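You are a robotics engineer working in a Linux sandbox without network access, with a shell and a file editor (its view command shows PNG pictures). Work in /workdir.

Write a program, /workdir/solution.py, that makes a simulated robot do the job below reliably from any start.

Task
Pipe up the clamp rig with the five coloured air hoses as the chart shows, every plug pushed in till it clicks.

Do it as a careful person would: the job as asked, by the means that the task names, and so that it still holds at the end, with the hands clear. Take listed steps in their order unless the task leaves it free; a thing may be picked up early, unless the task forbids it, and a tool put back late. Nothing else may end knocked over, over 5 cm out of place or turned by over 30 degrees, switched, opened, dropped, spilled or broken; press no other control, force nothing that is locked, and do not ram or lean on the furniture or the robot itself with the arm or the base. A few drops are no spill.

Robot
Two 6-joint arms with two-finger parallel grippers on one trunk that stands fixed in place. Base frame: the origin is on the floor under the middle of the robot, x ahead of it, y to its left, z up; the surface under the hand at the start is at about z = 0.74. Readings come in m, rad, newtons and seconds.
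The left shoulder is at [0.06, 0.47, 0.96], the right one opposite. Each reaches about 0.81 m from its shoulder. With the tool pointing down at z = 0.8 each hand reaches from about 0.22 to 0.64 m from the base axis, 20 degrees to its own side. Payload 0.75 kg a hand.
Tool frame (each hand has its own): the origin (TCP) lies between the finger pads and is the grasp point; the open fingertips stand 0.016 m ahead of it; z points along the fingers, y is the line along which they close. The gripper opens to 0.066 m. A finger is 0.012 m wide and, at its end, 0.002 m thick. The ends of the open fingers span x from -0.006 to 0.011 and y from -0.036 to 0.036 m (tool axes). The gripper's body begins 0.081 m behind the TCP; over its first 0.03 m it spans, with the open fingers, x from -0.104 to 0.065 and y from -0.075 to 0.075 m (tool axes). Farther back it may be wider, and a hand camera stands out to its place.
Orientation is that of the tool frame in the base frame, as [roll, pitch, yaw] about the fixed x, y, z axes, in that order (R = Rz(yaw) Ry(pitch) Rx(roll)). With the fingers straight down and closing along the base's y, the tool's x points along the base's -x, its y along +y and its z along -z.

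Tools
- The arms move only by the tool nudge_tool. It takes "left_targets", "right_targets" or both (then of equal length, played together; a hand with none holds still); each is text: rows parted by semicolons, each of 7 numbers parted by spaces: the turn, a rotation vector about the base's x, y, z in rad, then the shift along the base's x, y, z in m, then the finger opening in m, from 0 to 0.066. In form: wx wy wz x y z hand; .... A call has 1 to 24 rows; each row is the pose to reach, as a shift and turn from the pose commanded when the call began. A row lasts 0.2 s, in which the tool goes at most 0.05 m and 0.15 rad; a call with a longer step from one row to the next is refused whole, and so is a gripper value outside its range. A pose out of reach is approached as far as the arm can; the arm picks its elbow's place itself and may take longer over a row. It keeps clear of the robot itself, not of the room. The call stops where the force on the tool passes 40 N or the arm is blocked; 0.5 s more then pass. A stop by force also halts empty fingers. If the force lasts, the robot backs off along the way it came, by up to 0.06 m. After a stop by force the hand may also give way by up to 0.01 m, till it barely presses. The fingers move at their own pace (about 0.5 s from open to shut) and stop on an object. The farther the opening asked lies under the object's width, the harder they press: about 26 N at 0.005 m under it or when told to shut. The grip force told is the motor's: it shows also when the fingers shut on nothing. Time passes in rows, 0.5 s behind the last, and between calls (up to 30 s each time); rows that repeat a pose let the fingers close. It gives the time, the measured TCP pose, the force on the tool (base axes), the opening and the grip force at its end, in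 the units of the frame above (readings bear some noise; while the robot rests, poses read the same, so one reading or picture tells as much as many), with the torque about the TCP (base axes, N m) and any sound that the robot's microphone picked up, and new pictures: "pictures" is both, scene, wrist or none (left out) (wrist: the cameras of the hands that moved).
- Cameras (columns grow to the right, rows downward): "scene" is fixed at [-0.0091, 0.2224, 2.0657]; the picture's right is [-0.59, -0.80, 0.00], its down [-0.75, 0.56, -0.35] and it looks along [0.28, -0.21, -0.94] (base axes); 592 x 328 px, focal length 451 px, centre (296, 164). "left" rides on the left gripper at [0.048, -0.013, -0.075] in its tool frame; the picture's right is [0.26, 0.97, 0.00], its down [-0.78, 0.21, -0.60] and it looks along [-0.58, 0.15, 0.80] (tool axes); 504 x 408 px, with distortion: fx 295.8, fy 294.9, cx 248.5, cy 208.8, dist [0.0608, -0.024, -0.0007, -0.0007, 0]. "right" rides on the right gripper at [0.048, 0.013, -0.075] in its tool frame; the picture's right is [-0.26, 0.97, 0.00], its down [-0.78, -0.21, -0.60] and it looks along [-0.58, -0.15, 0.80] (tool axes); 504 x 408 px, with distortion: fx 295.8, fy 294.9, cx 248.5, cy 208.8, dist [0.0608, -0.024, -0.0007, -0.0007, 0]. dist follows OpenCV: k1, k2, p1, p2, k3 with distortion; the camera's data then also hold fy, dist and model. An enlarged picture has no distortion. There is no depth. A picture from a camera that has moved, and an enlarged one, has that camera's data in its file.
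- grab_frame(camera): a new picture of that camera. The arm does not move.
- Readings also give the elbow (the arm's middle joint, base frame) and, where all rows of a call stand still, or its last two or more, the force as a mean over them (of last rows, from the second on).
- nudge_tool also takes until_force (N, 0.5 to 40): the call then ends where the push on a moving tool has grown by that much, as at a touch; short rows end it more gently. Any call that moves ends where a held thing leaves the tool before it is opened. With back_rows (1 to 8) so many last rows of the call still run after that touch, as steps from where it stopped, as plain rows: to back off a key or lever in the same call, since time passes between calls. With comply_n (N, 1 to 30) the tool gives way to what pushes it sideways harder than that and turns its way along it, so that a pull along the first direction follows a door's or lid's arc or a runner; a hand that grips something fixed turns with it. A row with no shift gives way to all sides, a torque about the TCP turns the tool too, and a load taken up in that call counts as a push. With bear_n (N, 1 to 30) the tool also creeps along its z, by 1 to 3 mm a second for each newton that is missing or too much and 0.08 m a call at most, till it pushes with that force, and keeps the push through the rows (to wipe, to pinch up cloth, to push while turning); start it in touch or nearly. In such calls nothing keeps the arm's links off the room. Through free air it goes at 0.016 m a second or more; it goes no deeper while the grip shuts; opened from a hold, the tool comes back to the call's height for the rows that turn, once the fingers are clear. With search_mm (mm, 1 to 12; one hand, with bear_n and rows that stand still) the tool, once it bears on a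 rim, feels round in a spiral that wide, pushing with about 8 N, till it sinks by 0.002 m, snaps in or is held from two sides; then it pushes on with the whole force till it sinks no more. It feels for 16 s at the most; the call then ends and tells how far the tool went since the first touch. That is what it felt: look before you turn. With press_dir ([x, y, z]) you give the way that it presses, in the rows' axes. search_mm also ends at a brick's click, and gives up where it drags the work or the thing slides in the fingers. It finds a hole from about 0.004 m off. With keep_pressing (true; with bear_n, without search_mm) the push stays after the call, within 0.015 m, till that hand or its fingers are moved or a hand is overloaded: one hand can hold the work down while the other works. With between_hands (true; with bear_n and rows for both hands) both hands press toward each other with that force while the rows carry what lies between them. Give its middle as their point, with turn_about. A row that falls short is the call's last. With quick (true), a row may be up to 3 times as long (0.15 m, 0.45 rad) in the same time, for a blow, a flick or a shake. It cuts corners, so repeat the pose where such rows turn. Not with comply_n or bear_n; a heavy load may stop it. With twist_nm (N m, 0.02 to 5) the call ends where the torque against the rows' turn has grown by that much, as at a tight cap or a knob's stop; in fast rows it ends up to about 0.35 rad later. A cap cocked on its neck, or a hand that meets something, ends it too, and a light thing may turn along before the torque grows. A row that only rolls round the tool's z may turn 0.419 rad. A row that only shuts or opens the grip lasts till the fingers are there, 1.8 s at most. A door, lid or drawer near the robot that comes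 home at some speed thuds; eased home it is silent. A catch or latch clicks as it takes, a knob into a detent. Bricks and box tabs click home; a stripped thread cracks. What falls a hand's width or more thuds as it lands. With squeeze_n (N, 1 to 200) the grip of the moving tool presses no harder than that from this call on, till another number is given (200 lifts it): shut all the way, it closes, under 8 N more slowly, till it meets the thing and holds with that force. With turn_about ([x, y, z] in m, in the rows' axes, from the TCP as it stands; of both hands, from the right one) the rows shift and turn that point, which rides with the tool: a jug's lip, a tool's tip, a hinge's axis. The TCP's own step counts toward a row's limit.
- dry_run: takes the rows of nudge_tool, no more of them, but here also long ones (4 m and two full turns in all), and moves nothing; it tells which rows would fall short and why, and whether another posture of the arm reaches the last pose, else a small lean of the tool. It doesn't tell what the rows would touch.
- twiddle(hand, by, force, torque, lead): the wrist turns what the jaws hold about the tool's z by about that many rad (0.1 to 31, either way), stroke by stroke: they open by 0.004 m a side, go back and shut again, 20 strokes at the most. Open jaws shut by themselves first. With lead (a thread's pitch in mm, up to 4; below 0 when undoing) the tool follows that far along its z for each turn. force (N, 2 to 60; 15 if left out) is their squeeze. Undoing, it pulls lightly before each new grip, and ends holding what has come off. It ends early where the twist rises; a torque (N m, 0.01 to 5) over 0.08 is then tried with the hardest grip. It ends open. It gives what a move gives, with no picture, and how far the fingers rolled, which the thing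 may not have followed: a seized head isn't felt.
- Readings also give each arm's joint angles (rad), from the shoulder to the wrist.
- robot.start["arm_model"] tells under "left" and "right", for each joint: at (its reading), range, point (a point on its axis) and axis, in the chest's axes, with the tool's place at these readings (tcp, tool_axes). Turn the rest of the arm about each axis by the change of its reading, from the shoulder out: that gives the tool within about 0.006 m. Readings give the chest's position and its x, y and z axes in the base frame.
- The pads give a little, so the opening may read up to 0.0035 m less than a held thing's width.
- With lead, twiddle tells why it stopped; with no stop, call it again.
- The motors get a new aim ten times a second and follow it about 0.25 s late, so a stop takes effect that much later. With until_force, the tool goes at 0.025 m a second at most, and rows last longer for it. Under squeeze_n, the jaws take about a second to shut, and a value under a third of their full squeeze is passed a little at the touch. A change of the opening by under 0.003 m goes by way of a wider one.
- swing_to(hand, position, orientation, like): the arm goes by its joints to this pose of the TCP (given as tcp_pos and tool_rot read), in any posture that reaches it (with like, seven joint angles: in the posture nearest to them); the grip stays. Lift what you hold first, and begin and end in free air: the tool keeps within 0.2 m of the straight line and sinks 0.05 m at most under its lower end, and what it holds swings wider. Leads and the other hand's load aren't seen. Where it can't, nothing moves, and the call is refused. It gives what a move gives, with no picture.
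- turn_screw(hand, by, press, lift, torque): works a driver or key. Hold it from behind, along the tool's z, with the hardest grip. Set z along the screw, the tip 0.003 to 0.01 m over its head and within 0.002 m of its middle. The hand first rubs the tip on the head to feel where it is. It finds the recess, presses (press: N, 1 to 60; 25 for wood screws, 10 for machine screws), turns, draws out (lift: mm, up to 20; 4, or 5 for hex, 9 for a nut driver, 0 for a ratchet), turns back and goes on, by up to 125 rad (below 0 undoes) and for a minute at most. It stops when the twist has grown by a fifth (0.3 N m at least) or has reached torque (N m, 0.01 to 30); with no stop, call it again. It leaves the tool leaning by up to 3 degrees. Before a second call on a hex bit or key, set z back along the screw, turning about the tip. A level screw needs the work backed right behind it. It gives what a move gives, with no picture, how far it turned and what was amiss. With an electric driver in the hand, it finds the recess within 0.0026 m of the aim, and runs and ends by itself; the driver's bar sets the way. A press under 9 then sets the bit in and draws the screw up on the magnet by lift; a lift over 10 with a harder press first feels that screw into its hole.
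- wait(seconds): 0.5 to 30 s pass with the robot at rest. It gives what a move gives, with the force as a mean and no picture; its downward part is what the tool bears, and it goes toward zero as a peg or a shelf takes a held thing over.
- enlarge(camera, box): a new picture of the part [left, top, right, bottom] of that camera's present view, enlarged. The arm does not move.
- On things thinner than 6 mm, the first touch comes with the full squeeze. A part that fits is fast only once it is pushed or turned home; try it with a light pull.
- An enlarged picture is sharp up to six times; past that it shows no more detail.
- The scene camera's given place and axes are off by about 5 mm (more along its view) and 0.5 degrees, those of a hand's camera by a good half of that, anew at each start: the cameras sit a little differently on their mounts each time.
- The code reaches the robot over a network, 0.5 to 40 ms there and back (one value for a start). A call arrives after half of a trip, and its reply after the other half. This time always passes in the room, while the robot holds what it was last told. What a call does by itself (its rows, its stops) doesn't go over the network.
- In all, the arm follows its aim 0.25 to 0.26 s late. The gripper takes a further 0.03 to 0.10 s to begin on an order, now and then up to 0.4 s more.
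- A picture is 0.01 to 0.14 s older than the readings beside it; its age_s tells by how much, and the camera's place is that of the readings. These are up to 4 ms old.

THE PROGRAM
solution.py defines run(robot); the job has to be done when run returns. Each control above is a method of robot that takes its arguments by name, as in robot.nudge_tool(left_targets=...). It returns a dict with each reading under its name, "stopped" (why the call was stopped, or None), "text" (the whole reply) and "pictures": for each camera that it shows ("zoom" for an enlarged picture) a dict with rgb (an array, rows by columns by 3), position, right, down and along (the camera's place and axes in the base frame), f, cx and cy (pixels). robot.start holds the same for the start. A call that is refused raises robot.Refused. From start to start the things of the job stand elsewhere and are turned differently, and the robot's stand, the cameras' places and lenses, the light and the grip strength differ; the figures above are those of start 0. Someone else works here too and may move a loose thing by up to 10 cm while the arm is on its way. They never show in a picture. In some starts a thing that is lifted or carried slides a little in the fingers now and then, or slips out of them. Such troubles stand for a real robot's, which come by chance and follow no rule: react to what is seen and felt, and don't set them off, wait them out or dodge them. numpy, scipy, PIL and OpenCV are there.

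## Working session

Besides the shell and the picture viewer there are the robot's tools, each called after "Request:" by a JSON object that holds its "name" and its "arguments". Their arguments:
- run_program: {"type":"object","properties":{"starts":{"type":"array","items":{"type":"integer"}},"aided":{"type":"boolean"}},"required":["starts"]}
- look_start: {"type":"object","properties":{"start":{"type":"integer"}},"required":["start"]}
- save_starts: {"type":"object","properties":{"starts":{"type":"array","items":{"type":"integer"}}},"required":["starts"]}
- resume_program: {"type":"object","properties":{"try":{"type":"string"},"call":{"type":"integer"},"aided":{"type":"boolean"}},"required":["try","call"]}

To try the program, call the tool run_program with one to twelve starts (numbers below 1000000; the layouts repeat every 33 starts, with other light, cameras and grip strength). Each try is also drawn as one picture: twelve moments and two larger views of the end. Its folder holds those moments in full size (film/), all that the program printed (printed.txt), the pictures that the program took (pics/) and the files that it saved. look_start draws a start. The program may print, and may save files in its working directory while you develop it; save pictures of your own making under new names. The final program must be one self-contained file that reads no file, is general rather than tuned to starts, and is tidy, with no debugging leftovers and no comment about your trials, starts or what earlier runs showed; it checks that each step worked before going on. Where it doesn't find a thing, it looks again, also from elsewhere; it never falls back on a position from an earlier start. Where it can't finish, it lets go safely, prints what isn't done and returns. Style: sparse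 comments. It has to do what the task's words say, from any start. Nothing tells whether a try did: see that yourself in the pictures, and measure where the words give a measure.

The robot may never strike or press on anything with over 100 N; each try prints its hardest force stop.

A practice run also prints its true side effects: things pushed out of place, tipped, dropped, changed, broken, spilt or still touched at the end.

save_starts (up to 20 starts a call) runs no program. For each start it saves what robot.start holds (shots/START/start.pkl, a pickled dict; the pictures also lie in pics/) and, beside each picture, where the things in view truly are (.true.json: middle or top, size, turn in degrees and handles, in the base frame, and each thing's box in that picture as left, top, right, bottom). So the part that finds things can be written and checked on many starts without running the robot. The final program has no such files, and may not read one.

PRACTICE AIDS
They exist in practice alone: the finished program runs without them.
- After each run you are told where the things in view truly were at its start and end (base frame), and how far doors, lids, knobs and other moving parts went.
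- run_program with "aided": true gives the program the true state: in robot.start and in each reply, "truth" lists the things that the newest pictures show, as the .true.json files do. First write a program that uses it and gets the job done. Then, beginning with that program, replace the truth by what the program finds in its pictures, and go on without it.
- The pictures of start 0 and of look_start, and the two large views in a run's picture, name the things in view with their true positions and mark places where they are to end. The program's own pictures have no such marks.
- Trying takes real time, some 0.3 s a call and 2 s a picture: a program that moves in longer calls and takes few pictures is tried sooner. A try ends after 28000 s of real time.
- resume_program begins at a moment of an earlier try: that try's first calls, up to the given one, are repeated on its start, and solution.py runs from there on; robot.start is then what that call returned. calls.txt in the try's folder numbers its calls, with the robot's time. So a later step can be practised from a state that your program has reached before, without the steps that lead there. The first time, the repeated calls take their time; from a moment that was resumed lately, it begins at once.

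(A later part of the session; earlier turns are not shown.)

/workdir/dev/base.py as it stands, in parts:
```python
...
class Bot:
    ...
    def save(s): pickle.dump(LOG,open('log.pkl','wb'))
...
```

Request:
{"name": "run_program", "arguments": {"starts": [352,353,354,355,356,357,358,359,360,361,362], "aided": false}}

```text
start 352: the program ran to its end; ended at 805 s after 563 calls; force stops 0; side effects: none; picture: runs/039_start352/film.png
truly, at the start (base frame, m): red air hose middle [0.426, -0.261, 0.744]; red hose plug middle [0.318, -0.269, 0.747], turned 179.0 degrees; red hose plug middle [0.318, -0.228, 0.747], turned 176.0 degrees; blue air hose middle [0.55, 0.236, 0.746]; blue hose plug middle [0.443, 0.271, 0.748], turned -32.0 degrees; blue hose plug middle [0.47, 0.317, 0.747], turned 158.0 degrees; yellow air hose middle [0.539, -0.338, 0.744]; yellow hose plug middle [0.449, -0.404, 0.747], turned -154.0 degrees; yellow hose plug middle [0.431, -0.367, 0.747], turned -153.0 degrees; green air hose middle [0.452, 0.227, 0.744]; green hose plug middle [0.339, 0.211, 0.747], turned 178.0 degrees; green hose plug middle [0.346, 0.256, 0.747], turned 173.0 degrees; white air hose middle [0.319, -0.001, 0.744]; white hose plug middle [0.261, 0.088, 0.747], turned 125.0 degrees; white hose plug middle [0.296, 0.111, 0.747], turned 124.0 degrees
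truly, at the end (base frame, m): red air hose middle [0.519, 0.04, 0.912]; red hose plug middle [0.518, 0.011, 0.8], turned 9.0 degrees; red hose plug middle [0.518, 0.095, 0.811], turned -74.0 degrees; blue air hose middle [0.459, -0.072, 0.884]; blue hose plug middle [0.41, -0.017, 0.8], turned -31.0 degrees; blue hose plug middle [0.518, -0.037, 0.8], turned -120.0 degrees; yellow air hose middle [0.479, -0.017, 0.898]; yellow hose plug middle [0.517, -0.085, 0.8], turned 65.0 degrees; yellow hose plug middle [0.41, 0.036, 0.8], turned -107.0 degrees; green air hose middle [0.465, -0.12, 0.908]; green hose plug middle [0.518, -0.134, 0.8], turned 75.0 degrees; green hose plug middle [0.41, -0.107, 0.8], turned -16.0 degrees; white air hose middle [0.476, -0.166, 0.907]; white hose plug middle [0.518, -0.181, 0.8], turned 68.0 degrees; white hose plug middle [0.41, -0.162, 0.8], turned 72.0 degrees
yellow hose: the plug in the left hand didn't click into port A
All five hoses have clicked in at both ends.

start 353: the program ran to its end; ended at 881 s after 605 calls; force stops 0; side effects: none; picture: runs/039_start353/film.png
truly, at the start (base frame, m): red air hose middle [0.431, -0.159, 0.785]; red hose plug middle [0.37, -0.237, 0.748], turned 38.0 degrees; red hose plug middle [0.345, -0.203, 0.748], turned -140.0 degrees; blue air hose middle [0.516, 0.389, 0.744]; blue hose plug middle [0.444, 0.303, 0.747], turned -142.0 degrees; blue hose plug middle [0.417, 0.336, 0.747], turned -141.0 degrees; yellow air hose middle [0.518, -0.344, 0.744]; yellow hose plug middle [0.439, -0.424, 0.747], turned -145.0 degrees; yellow hose plug middle [0.415, -0.389, 0.747], turned -144.0 degrees; green air hose middle [0.495, 0.265, 0.744]; green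 hose plug middle [0.411, 0.191, 0.747], turned -151.0 degrees; green hose plug middle [0.39, 0.228, 0.747], turned -149.0 degrees; white air hose middle [0.367, -0.011, 0.744]; white hose plug middle [0.32, 0.091, 0.747], turned 103.0 degrees; white hose plug middle [0.361, 0.101, 0.747], turned 105.0 degrees
truly, at the end (base frame, m): red air hose middle [0.552, 0.045, 0.909]; red hose plug middle [0.568, 0.012, 0.8], turned 79.0 degrees; red hose plug middle [0.568, 0.095, 0.81], turned -82.0 degrees; blue air hose middle [0.525, -0.013, 0.904]; blue hose plug middle [0.568, -0.037, 0.8], turned 86.0 degrees; blue hose plug middle [0.46, -0.016, 0.801], turned -60.0 degrees; yellow air hose middle [0.507, -0.026, 0.895]; yellow hose plug middle [0.46, 0.037, 0.8], turned 86.0 degrees; yellow hose plug middle [0.568, -0.085, 0.8], turned 66.0 degrees; green air hose middle [0.52, -0.11, 0.908]; green hose plug middle [0.568, -0.133, 0.8], turned 85.0 degrees; green hose plug middle [0.46, -0.107, 0.801], turned -14.0 degrees; white air hose middle [0.515, -0.172, 0.899]; white hose plug middle [0.461, -0.162, 0.8], turned 94.0 degrees; white hose plug middle [0.568, -0.181, 0.8], turned 45.0 degrees
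red hose: the plug in the right hand is not held
red hose: a move was stopped: stopped in row 1 (right hand): the held thing left the tool; the commanded pose is now the measured one
red hose: the plug in the right hand has to be laid down better
All five hoses have clicked in at both ends.

start 354: the program ran to its end; ended at 755 s after 503 calls; force stops 0; side effects: none; picture: runs/039_start354/film.png
truly, at the start (base frame, m): red air hose middle [0.345, -0.28, 0.744]; red hose plug middle [0.24, -0.318, 0.747], turned -171.0 degrees; red hose plug middle [0.233, -0.276, 0.747], turned -170.0 degrees; blue air hose middle [0.412, 0.393, 0.744]; blue hose plug middle [0.317, 0.333, 0.747], turned -160.0 degrees; blue hose plug middle [0.302, 0.372, 0.747], turned -158.0 degrees; yellow air hose middle [0.344, -0.485, 0.744]; yellow hose plug middle [0.235, -0.458, 0.747], turned 156.0 degrees; yellow hose plug middle [0.252, -0.42, 0.747], turned 156.0 degrees; green air hose middle [0.464, 0.201, 0.744]; green hose plug middle [0.361, 0.2, 0.747], turned 163.0 degrees; green hose plug middle [0.373, 0.24, 0.747], turned 158.0 degrees; white air hose middle [0.276, -0.01, 0.744]; white hose plug middle [0.233, 0.088, 0.747], turned 112.0 degrees; white hose plug middle [0.272, 0.104, 0.747], turned 112.0 degrees; hose chart middle [0.651, 0.057, 0.873], turned -78.0 degrees
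truly, at the end (base frame, m): red air hose middle [0.473, 0.049, 0.914]; red hose plug middle [0.468, 0.011, 0.8], turned 25.0 degrees; red hose plug middle [0.467, 0.095, 0.811], turned -46.0 degrees; blue air hose middle [0.423, -0.016, 0.904]; blue hose plug middle [0.468, -0.037, 0.8], turned 93.0 degrees; blue hose plug middle [0.36, -0.016, 0.8], turned -83.0 degrees; yellow air hose middle [0.408, -0.023, 0.897]; yellow hose plug middle [0.36, 0.037, 0.8], turned 118.0 degrees; yellow hose plug middle [0.467, -0.085, 0.8], turned 70.0 degrees; green air hose middle [0.424, -0.142, 0.897]; green hose plug middle [0.36, -0.108, 0.8], turned -13.0 degrees; green hose plug middle [0.468, -0.133, 0.8], turned -135.0 degrees; white air hose middle [0.421, -0.168, 0.908]; white hose plug middle [0.467, -0.181, 0.8], turned 61.0 degrees; white hose plug middle [0.361, -0.162, 0.8], turned 61.0 degrees
white hose: something is in the way to the white plug
All five hoses have clicked in at both ends.

start 355: the program ran to its end; ended at 4504 s after 2187 calls; force stops 0; side effects: none; picture: runs/039_start355/film.png
truly, at the start (base frame, m): red air hose middle [0.445, -0.348, 0.744]; red hose plug middle [0.334, -0.333, 0.747], turned 161.0 degrees; red hose plug middle [0.348, -0.293, 0.747], turned 162.0 degrees; blue air hose middle [0.412, 0.293, 0.75]; blue hose plug middle [0.3, 0.293, 0.748], turned 42.0 degrees; blue hose plug middle [0.307, 0.329, 0.748], turned 100.0 degrees; yellow air hose middle [0.341, -0.388, 0.744]; yellow hose plug middle [0.229, -0.399, 0.747], turned 175.0 degrees; yellow hose plug middle [0.233, -0.357, 0.747], turned 175.0 degrees; green air hose middle [0.37, 0.277, 0.745]; green hose plug middle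 [0.284, 0.203, 0.748], turned 127.0 degrees; green hose plug middle [0.264, 0.246, 0.748], turned 129.0 degrees; white air hose middle [0.241, -0.129, 0.744]; white hose plug middle [0.226, -0.018, 0.747], turned 86.0 degrees; white hose plug middle [0.268, -0.02, 0.747], turned 87.0 degrees; hose chart middle [0.661, -0.07, 0.873], turned -89.0 degrees
truly, at the end (base frame, m): red air hose middle [0.475, 0.043, 0.913]; red hose plug middle [0.468, 0.011, 0.8], turned 26.0 degrees; red hose plug middle [0.468, 0.094, 0.811], turned -103.0 degrees; blue air hose middle [0.417, -0.035, 0.909]; blue hose plug middle [0.361, -0.017, 0.801], turned -76.0 degrees; blue hose plug middle [0.468, -0.037, 0.8], turned -122.0 degrees; yellow air hose middle [0.434, -0.013, 0.897]; yellow hose plug middle [0.468, -0.084, 0.8], turned 65.0 degrees; yellow hose plug middle [0.36, 0.037, 0.801], turned -111.0 degrees; green air hose middle [0.421, -0.11, 0.907]; green hose plug middle [0.468, -0.133, 0.8], turned 99.0 degrees; green hose plug middle [0.361, -0.108, 0.8], turned -13.0 degrees; white air hose middle [0.444, -0.119, 0.886]; white hose plug middle [0.423, -0.097, 0.772], turned 77.0 degrees; white hose plug middle [0.467, -0.181, 0.8], turned 57.0 degrees
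red hose: the plug in the left hand didn't click into port S
white hose: no loose white plug was found that can be gripped
white hose: no loose white plug was found that can be gripped
white hose: no loose white plug was found that can be gripped
white hose: no loose white plug was found that can be gripped
white hose: no loose white plug was found that can be gripped
white hose: no loose white plug was found that can be gripped
white hose: no loose white plug was found that can be gripped
white hose: no loose white plug was found that can be gripped
white hose: no loose white plug was found that can be gripped
white hose: no loose white plug was found that can be gripped
white hose: no loose white plug was found that can be gripped
white hose: no loose white plug was found that can be gripped
white hose: no loose white plug was found that can be gripped
white hose: no loose white plug was found that can be gripped
white hose: no loose white plug was found that can be gripped
white hose: no loose white plug was found that can be gripped
white hose: no loose white plug was found that can be gripped
white hose: no loose white plug was found that can be gripped
white hose: no loose white plug was found that can be gripped
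white hose: no loose white plug was found that can be gripped
white hose: no loose white plug was found that can be gripped
white hose: no loose white plug was found that can be gripped
white hose: the white hose wasn't caught
white hose: no loose white plug was found that can be gripped
white hose: no loose white plug was found that can be gripped
white hose: no loose white plug was found that can be gripped
white hose: no loose white plug was found that can be gripped
white hose: no loose white plug was found that can be gripped
white hose: no loose white plug was found that can be gripped
white hose: the plug in the right hand hangs by its hose and has to be set down
Not done: the white hose isn't in port D.

start 356: the program ran to its end; ended at 830 s after 565 calls; force stops 0; side effects: none; picture: runs/039_start356/film.png
truly, at the start (base frame, m): red air hose middle [0.392, -0.213, 0.752]; red hose plug middle [0.293, -0.24, 0.748], turned 174.0 degrees; red hose plug middle [0.279, -0.201, 0.747], turned -157.0 degrees; blue air hose middle [0.522, 0.282, 0.744]; blue hose plug middle [0.411, 0.265, 0.747], turned 177.0 degrees; blue hose plug middle [0.413, 0.307, 0.747], turned 179.0 degrees; yellow air hose middle [0.42, -0.453, 0.744]; yellow hose plug middle [0.309, -0.442, 0.747], turned 164.0 degrees; yellow hose plug middle [0.32, -0.402, 0.747], turned 165.0 degrees; green air hose middle [0.365, 0.146, 0.744]; green hose plug middle [0.272, 0.095, 0.748], turned 160.0 degrees; green hose plug middle [0.287, 0.134, 0.747], turned 154.0 degrees; white air hose middle [0.285, -0.162, 0.749]; white hose plug middle [0.267, -0.053, 0.747], turned 81.0 degrees; white hose plug middle [0.309, -0.054, 0.748], turned 86.0 degrees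; hose chart middle [0.688, 0.041, 0.873], turned -79.0 degrees
truly, at the end (base frame, m): red air hose middle [0.534, 0.068, 0.909]; red hose plug middle [0.518, 0.095, 0.811], turned 148.0 degrees; red hose plug middle [0.518, 0.011, 0.8], turned -149.0 degrees; blue air hose middle [0.469, -0.016, 0.907]; blue hose plug middle [0.518, -0.037, 0.8], turned 100.0 degrees; blue hose plug middle [0.41, -0.017, 0.8], turned -22.0 degrees; yellow air hose middle [0.483, -0.015, 0.898]; yellow hose plug middle [0.518, -0.085, 0.8], turned 65.0 degrees; yellow hose plug middle [0.411, 0.037, 0.8], turned -103.0 degrees; green air hose middle [0.454, -0.063, 0.861]; green hose plug middle [0.518, -0.133, 0.8], turned 72.0 degrees; white air hose middle [0.455, -0.174, 0.901]; white hose plug middle [0.41, -0.162, 0.8], turned 171.0 degrees; white hose plug middle [0.517, -0.181, 0.8], turned 91.0 degrees
red hose: the plug in the right hand can't be brought to its port
red hose: the plug in the left hand didn't click into port S
green hose: the right arm can't reach that far
All five hoses have clicked in at both ends.

start 357: the program ran to its end; ended at 852 s after 592 calls; force stops 0; side effects: none; picture: runs/039_start357/film.png
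truly, at the start (base frame, m): red air hose middle [0.466, -0.26, 0.744]; red hose plug middle [0.368, -0.305, 0.747], turned -158.0 degrees; red hose plug middle [0.352, -0.266, 0.747], turned -159.0 degrees; blue air hose middle [0.416, 0.391, 0.744]; blue hose plug middle [0.319, 0.335, 0.747], turned -162.0 degrees; blue hose plug middle [0.306, 0.375, 0.747], turned -160.0 degrees; yellow air hose middle [0.406, -0.466, 0.744]; yellow hose plug middle [0.294, -0.477, 0.747], turned 175.0 degrees; yellow hose plug middle [0.298, -0.435, 0.747], turned 176.0 degrees; green air hose middle [0.353, 0.232, 0.744]; green hose plug middle [0.253, 0.181, 0.747], turned -165.0 degrees; green hose plug middle [0.242, 0.221, 0.747], turned -163.0 degrees; white air hose middle [0.243, -0.156, 0.744]; white hose plug middle [0.201, -0.052, 0.747], turned 100.0 degrees; white hose plug middle [0.242, -0.044, 0.747], turned 102.0 degrees; hose chart middle [0.652, -0.006, 0.873], turned -96.0 degrees
truly, at the end (base frame, m): red air hose middle [0.471, 0.038, 0.913]; red hose plug middle [0.468, 0.011, 0.8], turned 26.0 degrees; red hose plug middle [0.468, 0.095, 0.811], turned -101.0 degrees; blue air hose middle [0.425, -0.017, 0.905]; blue hose plug middle [0.468, -0.037, 0.8], turned 90.0 degrees; blue hose plug middle [0.361, -0.016, 0.801], turned -72.0 degrees; yellow air hose middle [0.408, -0.024, 0.897]; yellow hose plug middle [0.36, 0.037, 0.8], turned 113.0 degrees; yellow hose plug middle [0.467, -0.085, 0.8], turned 69.0 degrees; green air hose middle [0.421, -0.113, 0.908]; green hose plug middle [0.468, -0.133, 0.8], turned 99.0 degrees; green hose plug middle [0.361, -0.108, 0.801], turned -16.0 degrees; white air hose middle [0.382, -0.138, 0.854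]; white hose plug middle [0.36, -0.162, 0.8], turned -115.0 degrees; white hose plug middle [0.468, -0.181, 0.8], turned 100.0 degrees
All five hoses have clicked in at both ends.

start 358: the program ran to its end; ended at 796 s after 534 calls; force stops 0; side effects: none; picture: runs/039_start358/film.png
truly, at the start (base frame, m): red air hose middle [0.47, -0.275, 0.744]; red hose plug middle [0.366, -0.319, 0.747], turned -168.0 degrees; red hose plug middle [0.358, -0.278, 0.747], turned -168.0 degrees; blue air hose middle [0.46, 0.34, 0.744]; blue hose plug middle [0.369, 0.274, 0.747], turned -156.0 degrees; blue hose plug middle [0.351, 0.312, 0.747], turned -154.0 degrees; yellow air hose middle [0.53, -0.448, 0.744]; yellow hose plug middle [0.429, -0.496, 0.747], turned -165.0 degrees; yellow hose plug middle [0.418, -0.455, 0.747], turned -164.0 degrees; green air hose middle [0.382, 0.17, 0.744]; green hose plug middle [0.269, 0.165, 0.747], turned 173.0 degrees; green hose plug middle [0.277, 0.206, 0.747], turned 173.0 degrees; white air hose middle [0.282, -0.11, 0.744]; white hose plug middle [0.273, 0.002, 0.747], turned 83.0 degrees; white hose plug middle [0.315, -0.003, 0.747], turned 84.0 degrees; hose chart middle [0.724, -0.031, 0.873], turned -97.0 degrees
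truly, at the end (base frame, m): red air hose middle [0.523, 0.051, 0.914]; red hose plug middle [0.518, 0.011, 0.8], turned 19.0 degrees; red hose plug middle [0.518, 0.096, 0.81], turned -36.0 degrees; blue air hose middle [0.473, -0.015, 0.904]; blue hose plug middle [0.518, -0.037, 0.8], turned 92.0 degrees; blue hose plug middle [0.41, -0.017, 0.8], turned -77.0 degrees; yellow air hose middle [0.458, -0.022, 0.897]; yellow hose plug middle [0.41, 0.037, 0.8], turned 120.0 degrees; yellow hose plug middle [0.518, -0.084, 0.8], turned 69.0 degrees; green air hose middle [0.47, -0.111, 0.907]; green hose plug middle [0.518, -0.133, 0.8], turned 89.0 degrees; green hose plug middle [0.41, -0.108, 0.801], turned -22.0 degrees; white air hose middle [0.473, -0.167, 0.907]; white hose plug middle [0.518, -0.181, 0.8], turned 93.0 degrees; white hose plug middle [0.41, -0.162, 0.8], turned 25.0 degrees
white hose: the plug in the right hand is not held
All five hoses have clicked in at both ends.

start 359: the program ran to its end; ended at 932 s after 608 calls; force stops 0; side effects: none; picture: runs/039_start359/film.png
truly, at the start (base frame, m): red air hose middle [0.497, -0.197, 0.746]; red hose plug middle [0.39, -0.18, 0.748], turned -178.0 degrees; red hose plug middle [0.399, -0.152, 0.75], turned -46.0 degrees; blue air hose middle [0.502, 0.494, 0.744]; blue hose plug middle [0.405, 0.439, 0.747], turned -162.0 degrees; blue hose plug middle [0.392, 0.478, 0.747], turned -160.0 degrees; yellow air hose middle [0.407, -0.307, 0.744]; yellow hose plug middle [0.309, -0.365, 0.747], turned -157.0 degrees; yellow hose plug middle [0.3, -0.333, 0.747], turned -152.0 degrees; green air hose middle [0.375, 0.245, 0.744]; green hose plug middle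 [0.274, 0.197, 0.748], turned 168.0 degrees; green hose plug middle [0.285, 0.238, 0.747], turned 163.0 degrees; white air hose middle [0.249, -0.002, 0.744]; white hose plug middle [0.271, 0.108, 0.747], turned 66.0 degrees; white hose plug middle [0.31, 0.092, 0.747], turned 68.0 degrees
truly, at the end (base frame, m): red air hose middle [0.509, 0.151, 0.911]; red hose plug middle [0.518, 0.111, 0.8], turned -137.0 degrees; red hose plug middle [0.517, 0.195, 0.811], turned -37.0 degrees; blue air hose middle [0.473, 0.085, 0.905]; blue hose plug middle [0.518, 0.063, 0.8], turned 84.0 degrees; blue hose plug middle [0.41, 0.083, 0.801], turned -70.0 degrees; yellow air hose middle [0.449, 0.068, 0.891]; yellow hose plug middle [0.41, 0.137, 0.8], turned 121.0 degrees; yellow hose plug middle [0.518, 0.015, 0.8], turned 76.0 degrees; green air hose middle [0.451, 0.015, 0.891]; green hose plug middle [0.518, -0.033, 0.8], turned 77.0 degrees; white air hose middle [0.469, -0.06, 0.907]; white hose plug middle [0.518, -0.081, 0.8], turned 100.0 degrees; white hose plug middle [0.41, -0.061, 0.8], turned -8.0 degrees
red hose: the plug in the right hand hangs its hose so that the far plug can't be gripped
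green hose: the plug in the left hand is not held
green hose: a move was stopped: stopped in row 1 (left hand): the held thing left the tool; the commanded pose is now the measured one
All five hoses have clicked in at both ends.

start 360: the program ran to its end; ended at 727 s after 513 calls; force stops 0; side effects: none; picture: runs/039_start360/film.png
truly, at the start (base frame, m): red air hose middle [0.471, -0.348, 0.744]; red hose plug middle [0.361, -0.329, 0.747], turned 159.0 degrees; red hose plug middle [0.376, -0.29, 0.747], turned 160.0 degrees; blue air hose middle [0.534, 0.306, 0.744]; blue hose plug middle [0.429, 0.342, 0.747], turned 154.0 degrees; blue hose plug middle [0.439, 0.361, 0.747], turned 162.0 degrees; yellow air hose middle [0.485, -0.497, 0.744]; yellow hose plug middle [0.373, -0.491, 0.747], turned 166.0 degrees; yellow hose plug middle [0.384, -0.45, 0.747], turned 167.0 degrees; green air hose middle [0.426, 0.258, 0.744]; green hose plug middle [0.336, 0.193, 0.747], turned -155.0 degrees; green hose plug middle [0.318, 0.229, 0.747], turned -154.0 degrees; white air hose middle [0.305, -0.022, 0.744]; white hose plug middle [0.288, 0.089, 0.747], turned 87.0 degrees; white hose plug middle [0.33, 0.087, 0.747], turned 88.0 degrees
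truly, at the end (base frame, m): red air hose middle [0.523, 0.045, 0.914]; red hose plug middle [0.518, 0.011, 0.8], turned 21.0 degrees; red hose plug middle [0.518, 0.096, 0.811], turned -79.0 degrees; blue air hose middle [0.482, -0.06, 0.853]; blue hose plug middle [0.41, -0.017, 0.8], turned -73.0 degrees; blue hose plug middle [0.518, -0.036, 0.8], turned -121.0 degrees; yellow air hose middle [0.463, -0.022, 0.895]; yellow hose plug middle [0.41, 0.037, 0.8], turned 87.0 degrees; yellow hose plug middle [0.518, -0.084, 0.8], turned 68.0 degrees; green air hose middle [0.47, -0.11, 0.907]; green hose plug middle [0.518, -0.133, 0.8], turned 90.0 degrees; green hose plug middle [0.41, -0.107, 0.801], turned -21.0 degrees; white air hose middle [0.468, -0.164, 0.908]; white hose plug middle [0.518, -0.181, 0.8], turned 69.0 degrees; white hose plug middle [0.411, -0.162, 0.801], turned 77.0 degrees
All five hoses have clicked in at both ends.

start 361: the program ran to its end; ended at 871 s after 568 calls; force stops 0; side effects: none; picture: runs/039_start361/film.png
truly, at the start (base frame, m): red air hose middle [0.505, -0.323, 0.744]; red hose plug middle [0.395, -0.304, 0.747], turned 159.0 degrees; red hose plug middle [0.41, -0.264, 0.747], turned 160.0 degrees; blue air hose middle [0.527, 0.265, 0.75]; blue hose plug middle [0.43, 0.309, 0.749], turned 43.0 degrees; blue hose plug middle [0.448, 0.34, 0.748], turned 42.0 degrees; yellow air hose middle [0.478, -0.469, 0.744]; yellow hose plug middle [0.369, -0.444, 0.747], turned 156.0 degrees; yellow hose plug middle [0.386, -0.405, 0.747], turned 157.0 degrees; green air hose middle [0.561, 0.26, 0.747]; green hose plug middle [0.472, 0.195, 0.748], turned 125.0 degrees; green hose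 plug middle [0.463, 0.21, 0.748], turned 101.0 degrees; white air hose middle [0.372, -0.152, 0.744]; white hose plug middle [0.319, -0.059, 0.747], turned 119.0 degrees; white hose plug middle [0.356, -0.039, 0.747], turned 118.0 degrees
truly, at the end (base frame, m): red air hose middle [0.571, 0.047, 0.914]; red hose plug middle [0.568, 0.011, 0.8], turned 63.0 degrees; red hose plug middle [0.568, 0.095, 0.81], turned -85.0 degrees; blue air hose middle [0.507, -0.017, 0.907]; blue hose plug middle [0.567, -0.037, 0.8], turned 99.0 degrees; blue hose plug middle [0.46, -0.017, 0.8], turned 100.0 degrees; yellow air hose middle [0.519, -0.018, 0.896]; yellow hose plug middle [0.46, 0.037, 0.8], turned 74.0 degrees; yellow hose plug middle [0.568, -0.085, 0.8], turned 66.0 degrees; green air hose middle [0.52, -0.111, 0.907]; green hose plug middle [0.568, -0.133, 0.8], turned 82.0 degrees; green hose plug middle [0.46, -0.107, 0.8], turned -18.0 degrees; white air hose middle [0.523, -0.175, 0.907]; white hose plug middle [0.568, -0.181, 0.8], turned 45.0 degrees; white hose plug middle [0.46, -0.162, 0.8], turned 107.0 degrees
white hose: no loose white plug was found that can be gripped
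All five hoses have clicked in at both ends.

start 362: the program ran to its end; ended at 782 s after 546 calls; force stops 0; side effects: none; picture: runs/039_start362/film.png
truly, at the start (base frame, m): red air hose middle [0.437, -0.336, 0.744]; red hose plug middle [0.325, -0.336, 0.747], turned 169.0 degrees; red hose plug middle [0.333, -0.295, 0.747], turned 170.0 degrees; blue air hose middle [0.524, 0.309, 0.744]; blue hose plug middle [0.414, 0.33, 0.747], turned 164.0 degrees; blue hose plug middle [0.429, 0.369, 0.747], turned 158.0 degrees; yellow air hose middle [0.377, -0.438, 0.744]; yellow hose plug middle [0.265, -0.43, 0.747], turned 165.0 degrees; yellow hose plug middle [0.275, -0.389, 0.747], turned 166.0 degrees; green air hose middle [0.392, 0.26, 0.744]; green hose plug middle [0.316, 0.18, 0.747], turned -140.0 degrees; green hose plug middle [0.29, 0.212, 0.747], turned -140.0 degrees; white air hose middle [0.326, -0.107, 0.744]; white hose plug middle [0.279, -0.011, 0.747], turned 117.0 degrees; white hose plug middle [0.317, 0.007, 0.747], turned 116.0 degrees
truly, at the end (base frame, m): red air hose middle [0.522, 0.051, 0.915]; red hose plug middle [0.518, 0.011, 0.8], turned 23.0 degrees; red hose plug middle [0.517, 0.096, 0.811], turned -25.0 degrees; blue air hose middle [0.463, -0.028, 0.908]; blue hose plug middle [0.41, -0.017, 0.8], turned -84.0 degrees; blue hose plug middle [0.518, -0.037, 0.8], turned -57.0 degrees; yellow air hose middle [0.481, -0.016, 0.899]; yellow hose plug middle [0.518, -0.085, 0.8], turned 64.0 degrees; yellow hose plug middle [0.41, 0.037, 0.801], turned -100.0 degrees; green air hose middle [0.473, -0.118, 0.908]; green hose plug middle [0.518, -0.133, 0.8], turned 76.0 degrees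; green hose plug middle [0.41, -0.107, 0.801], turned -14.0 degrees; white air hose middle [0.474, -0.163, 0.907]; white hose plug middle [0.518, -0.181, 0.8], turned 52.0 degrees; white hose plug middle [0.41, -0.162, 0.8], turned 95.0 degrees
yellow hose: the plug in the left hand didn't click into port A
All five hoses have clicked in at both ends.
```

View /workdir/runs/039_start355/film.png

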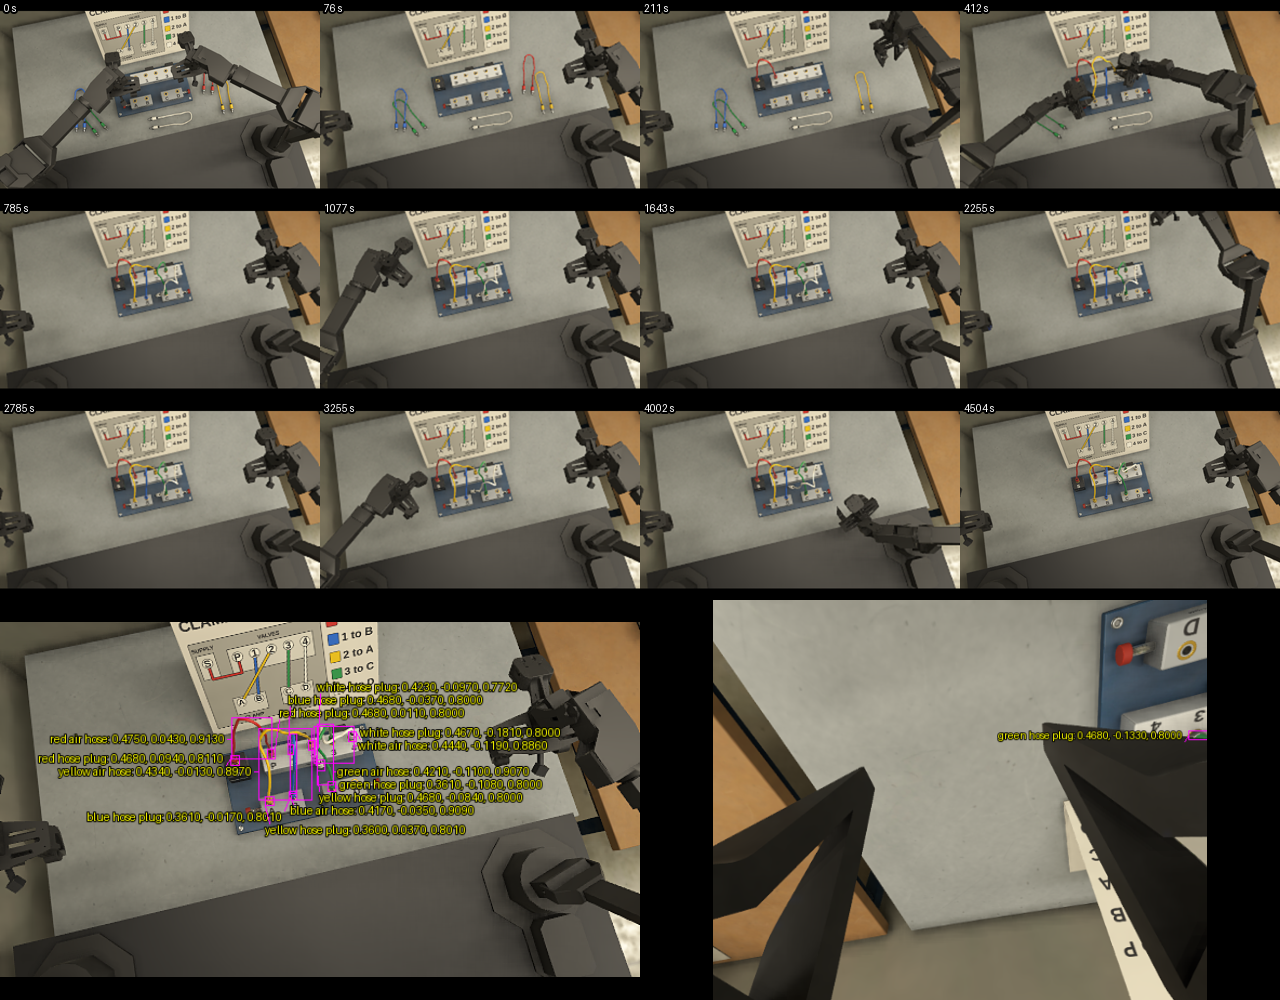

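```bash
cd /workdir; cp -r src src_039; cp solution.py dev/solution_039.py; sed -n 283,362p src/g_job.py
```

```text
        arm.held = Plug(stretch.at(norm(plug.centre - stretch.centre)), stretch.axis).within(*arm.pose())
        for back in (0, 0.06):
            arm.move(p + 0.045 * UP - back * R[:, 2], R, step=0.008)

    def holds(self, arm, plug, hose, ports):
        """The ways to get hold of a plug, by itself or by a stretch of its hose: (cost, what is gripped, side, slant)."""
        other = self.other(arm)
        parked, good = body(other, other.solve(*park_pose(other.hand))), self.room.slants(arm, ports)
        unfit = len(ports) == 1 and arm not in self.takers
        things = [(plug, (44, 50, 56, 63, 80, 95, 115), 4 * unfit)]
        if self.room.anchor is not None and self.setbacks:
            axes = unit(hose[:-2] - hose[2:])
            things += [(Plug(hose[k + 1] - GRIP_AT * axes[k], axes[k]), (50, 63, 80), 4 + 0.25 * k) for k in range(4)]
        for thing, slants, base in things:
            for cost, side, slant in self.room.grasps(arm, thing, slants, parked, hose if thing.axis[2] < -0.5 else None):
                cost += sum(0.5 + 1.5 * (a is arm and s @ side > 0.9) for a, c, s in self.tried if norm(c - thing.centre) < 0.02)
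                yield base + cost + 2 * (thing is plug and round(np.degrees(slant)) not in good), thing, side, slant

    def fetch(self, colour, ports):
        """Picks up a loose plug; any grip will do where the right one isn't possible."""
        options = []
        for plugs, views in self.locate(colour):
            for plug in plugs:
                hose = trace_hose(views, colour, plug)
                options += [(cost + norm(shoulder(arm.hand) - plug.centre) - plug.score, arm, plug, *hold)
                            for arm in self.arms.values() for cost, *hold in self.holds(arm, plug, hose, ports)]
            if options:
                break
            self.tried += [(None, plug.centre, UP) for plug in plugs]
        else:
            raise Halt(f"no loose {colour} plug was found that can be gripped")
        _, arm, plug, thing, side, slant = min(options, key=lambda option: option[0])
        self.tried.append((arm, thing.centre, side))
        self.park(self.other(arm))
        if thing is not plug:
            self.draw_out(arm, colour, plug, thing, side, slant)
            raise BadGrip(arm, "hangs by its hose and has to be set down")
        self.take(arm, colour, plug, side, slant, next((p for p in plugs if p is not plug), None))
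        p, R = arm.pose()
        arm.move(p + 0.03 * UP, R, step=0.008)
        self.gauge_held(arm, colour)
        if slant > 1.2:
            raise BadGrip(arm, "has to be laid down better")
        self.room.travel({arm: self.room.lifted(arm, arm.read(), 0.05 if len(ports) == 1 else TABLE + 0.33 - p[2])})

    def find_hanging(self, arm, colour, guess):
        """The plug that hangs near this point, and its hose; or None."""
        s = -MIRROR[arm.hand]
        low, high = guess - [0.15, 0.15, 0.1], guess + [0.13, 0.13, 0.17]
        below = self.other(arm).pose()[0] - 0.2 * UP
        for aim, rise in ((guess, 0.06), (below, 0.13), (guess + [-0.02, 0.06 * s, 0.06], 0.06)):
            views = []
            for bearings in ((150, 140, 160), (108, 118, 128)):
                eyes = [aim + np.sqrt(d * d - h * h) * heading(np.radians(b) * s) + h * UP
                        for h in (rise, rise / 2) for d in (0.237, 0.275) for b in bearings]
                views.append(self.look_from(arm, aim, eyes, -UP, 0.12))
            views = [view for view in views if view]
            plugs = [plug for toward in (-UP, None) for plug in find_plugs(views, colour, low, high, toward)]
            rated = [(plug.score + 0.15 * (plug.axis[2] < -0.4), plug) for plug in plugs if plug.centre[2] > low[2]]
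            rating, plug = max(rated, key=lambda pair: pair[0], default=(0, None))
            if rating > 0.4:
                plug = polish(views, colour, plug)
                return plug, trace_hose(views, colour, plug)
        return None

    def hanging_grasp(self, taker, plug, hose, ports, holder_q):
        """The best way to grip a hanging plug: (cost, side, slant)."""
        facing = heading(np.radians(-120) * MIRROR[taker.hand])
        options = self.room.grasps(taker, plug, self.room.slants(taker, ports), body(self.other(taker), holder_q), hose)
        return min(((cost + 0.5 * angle_between(side, facing), side, slant) for cost, side, slant in options),
                   key=lambda option: option[0], default=(np.inf, None, None))

    def better_hang(self, holder, plug, hose, ports, place, cost):
        """Joint angles at which the hose, turned about the vertical, is easier to take over, and where its plug then is; or None."""
        (p, R), best = holder.pose(), None
        for angle, pivot in itertools.product(np.radians(range(-180, 180, 30)), (place, plug.centre)):
            T = rot_z(angle)
            shift = (pivot - T @ plug.centre) * [1, 1, 0]
            q = holder.solve(T @ p + shift, T @ R, 0.2)
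            if q is not None and q[4] > 0.2 and self.room.gap(body(holder, q)) > 0.03:
```

```bash
cd /workdir; python3 - <<'E'
from PIL import Image, ImageDraw
import glob
runs=['038_start348','038_start349','038_start350','038_start351','039_start356','039_start359']
im=Image.new('RGB',(504*3,408*2))
for i,r in enumerate(runs):
    f=sorted(glob.glob(f'runs/{r}/pics/*_right.png'),key=lambda s:int(s.split('/')[-1].split('_')[0]))[-1]
    a=Image.open(f).convert('RGB').resize((504,408)); ImageDraw.Draw(a).text((5,5),r,fill=(255,255,0))
    im.paste(a,(504*(i%3),408*(i//3)))
im.save('dev/check039.png')
E
```

```text
(no output)
```

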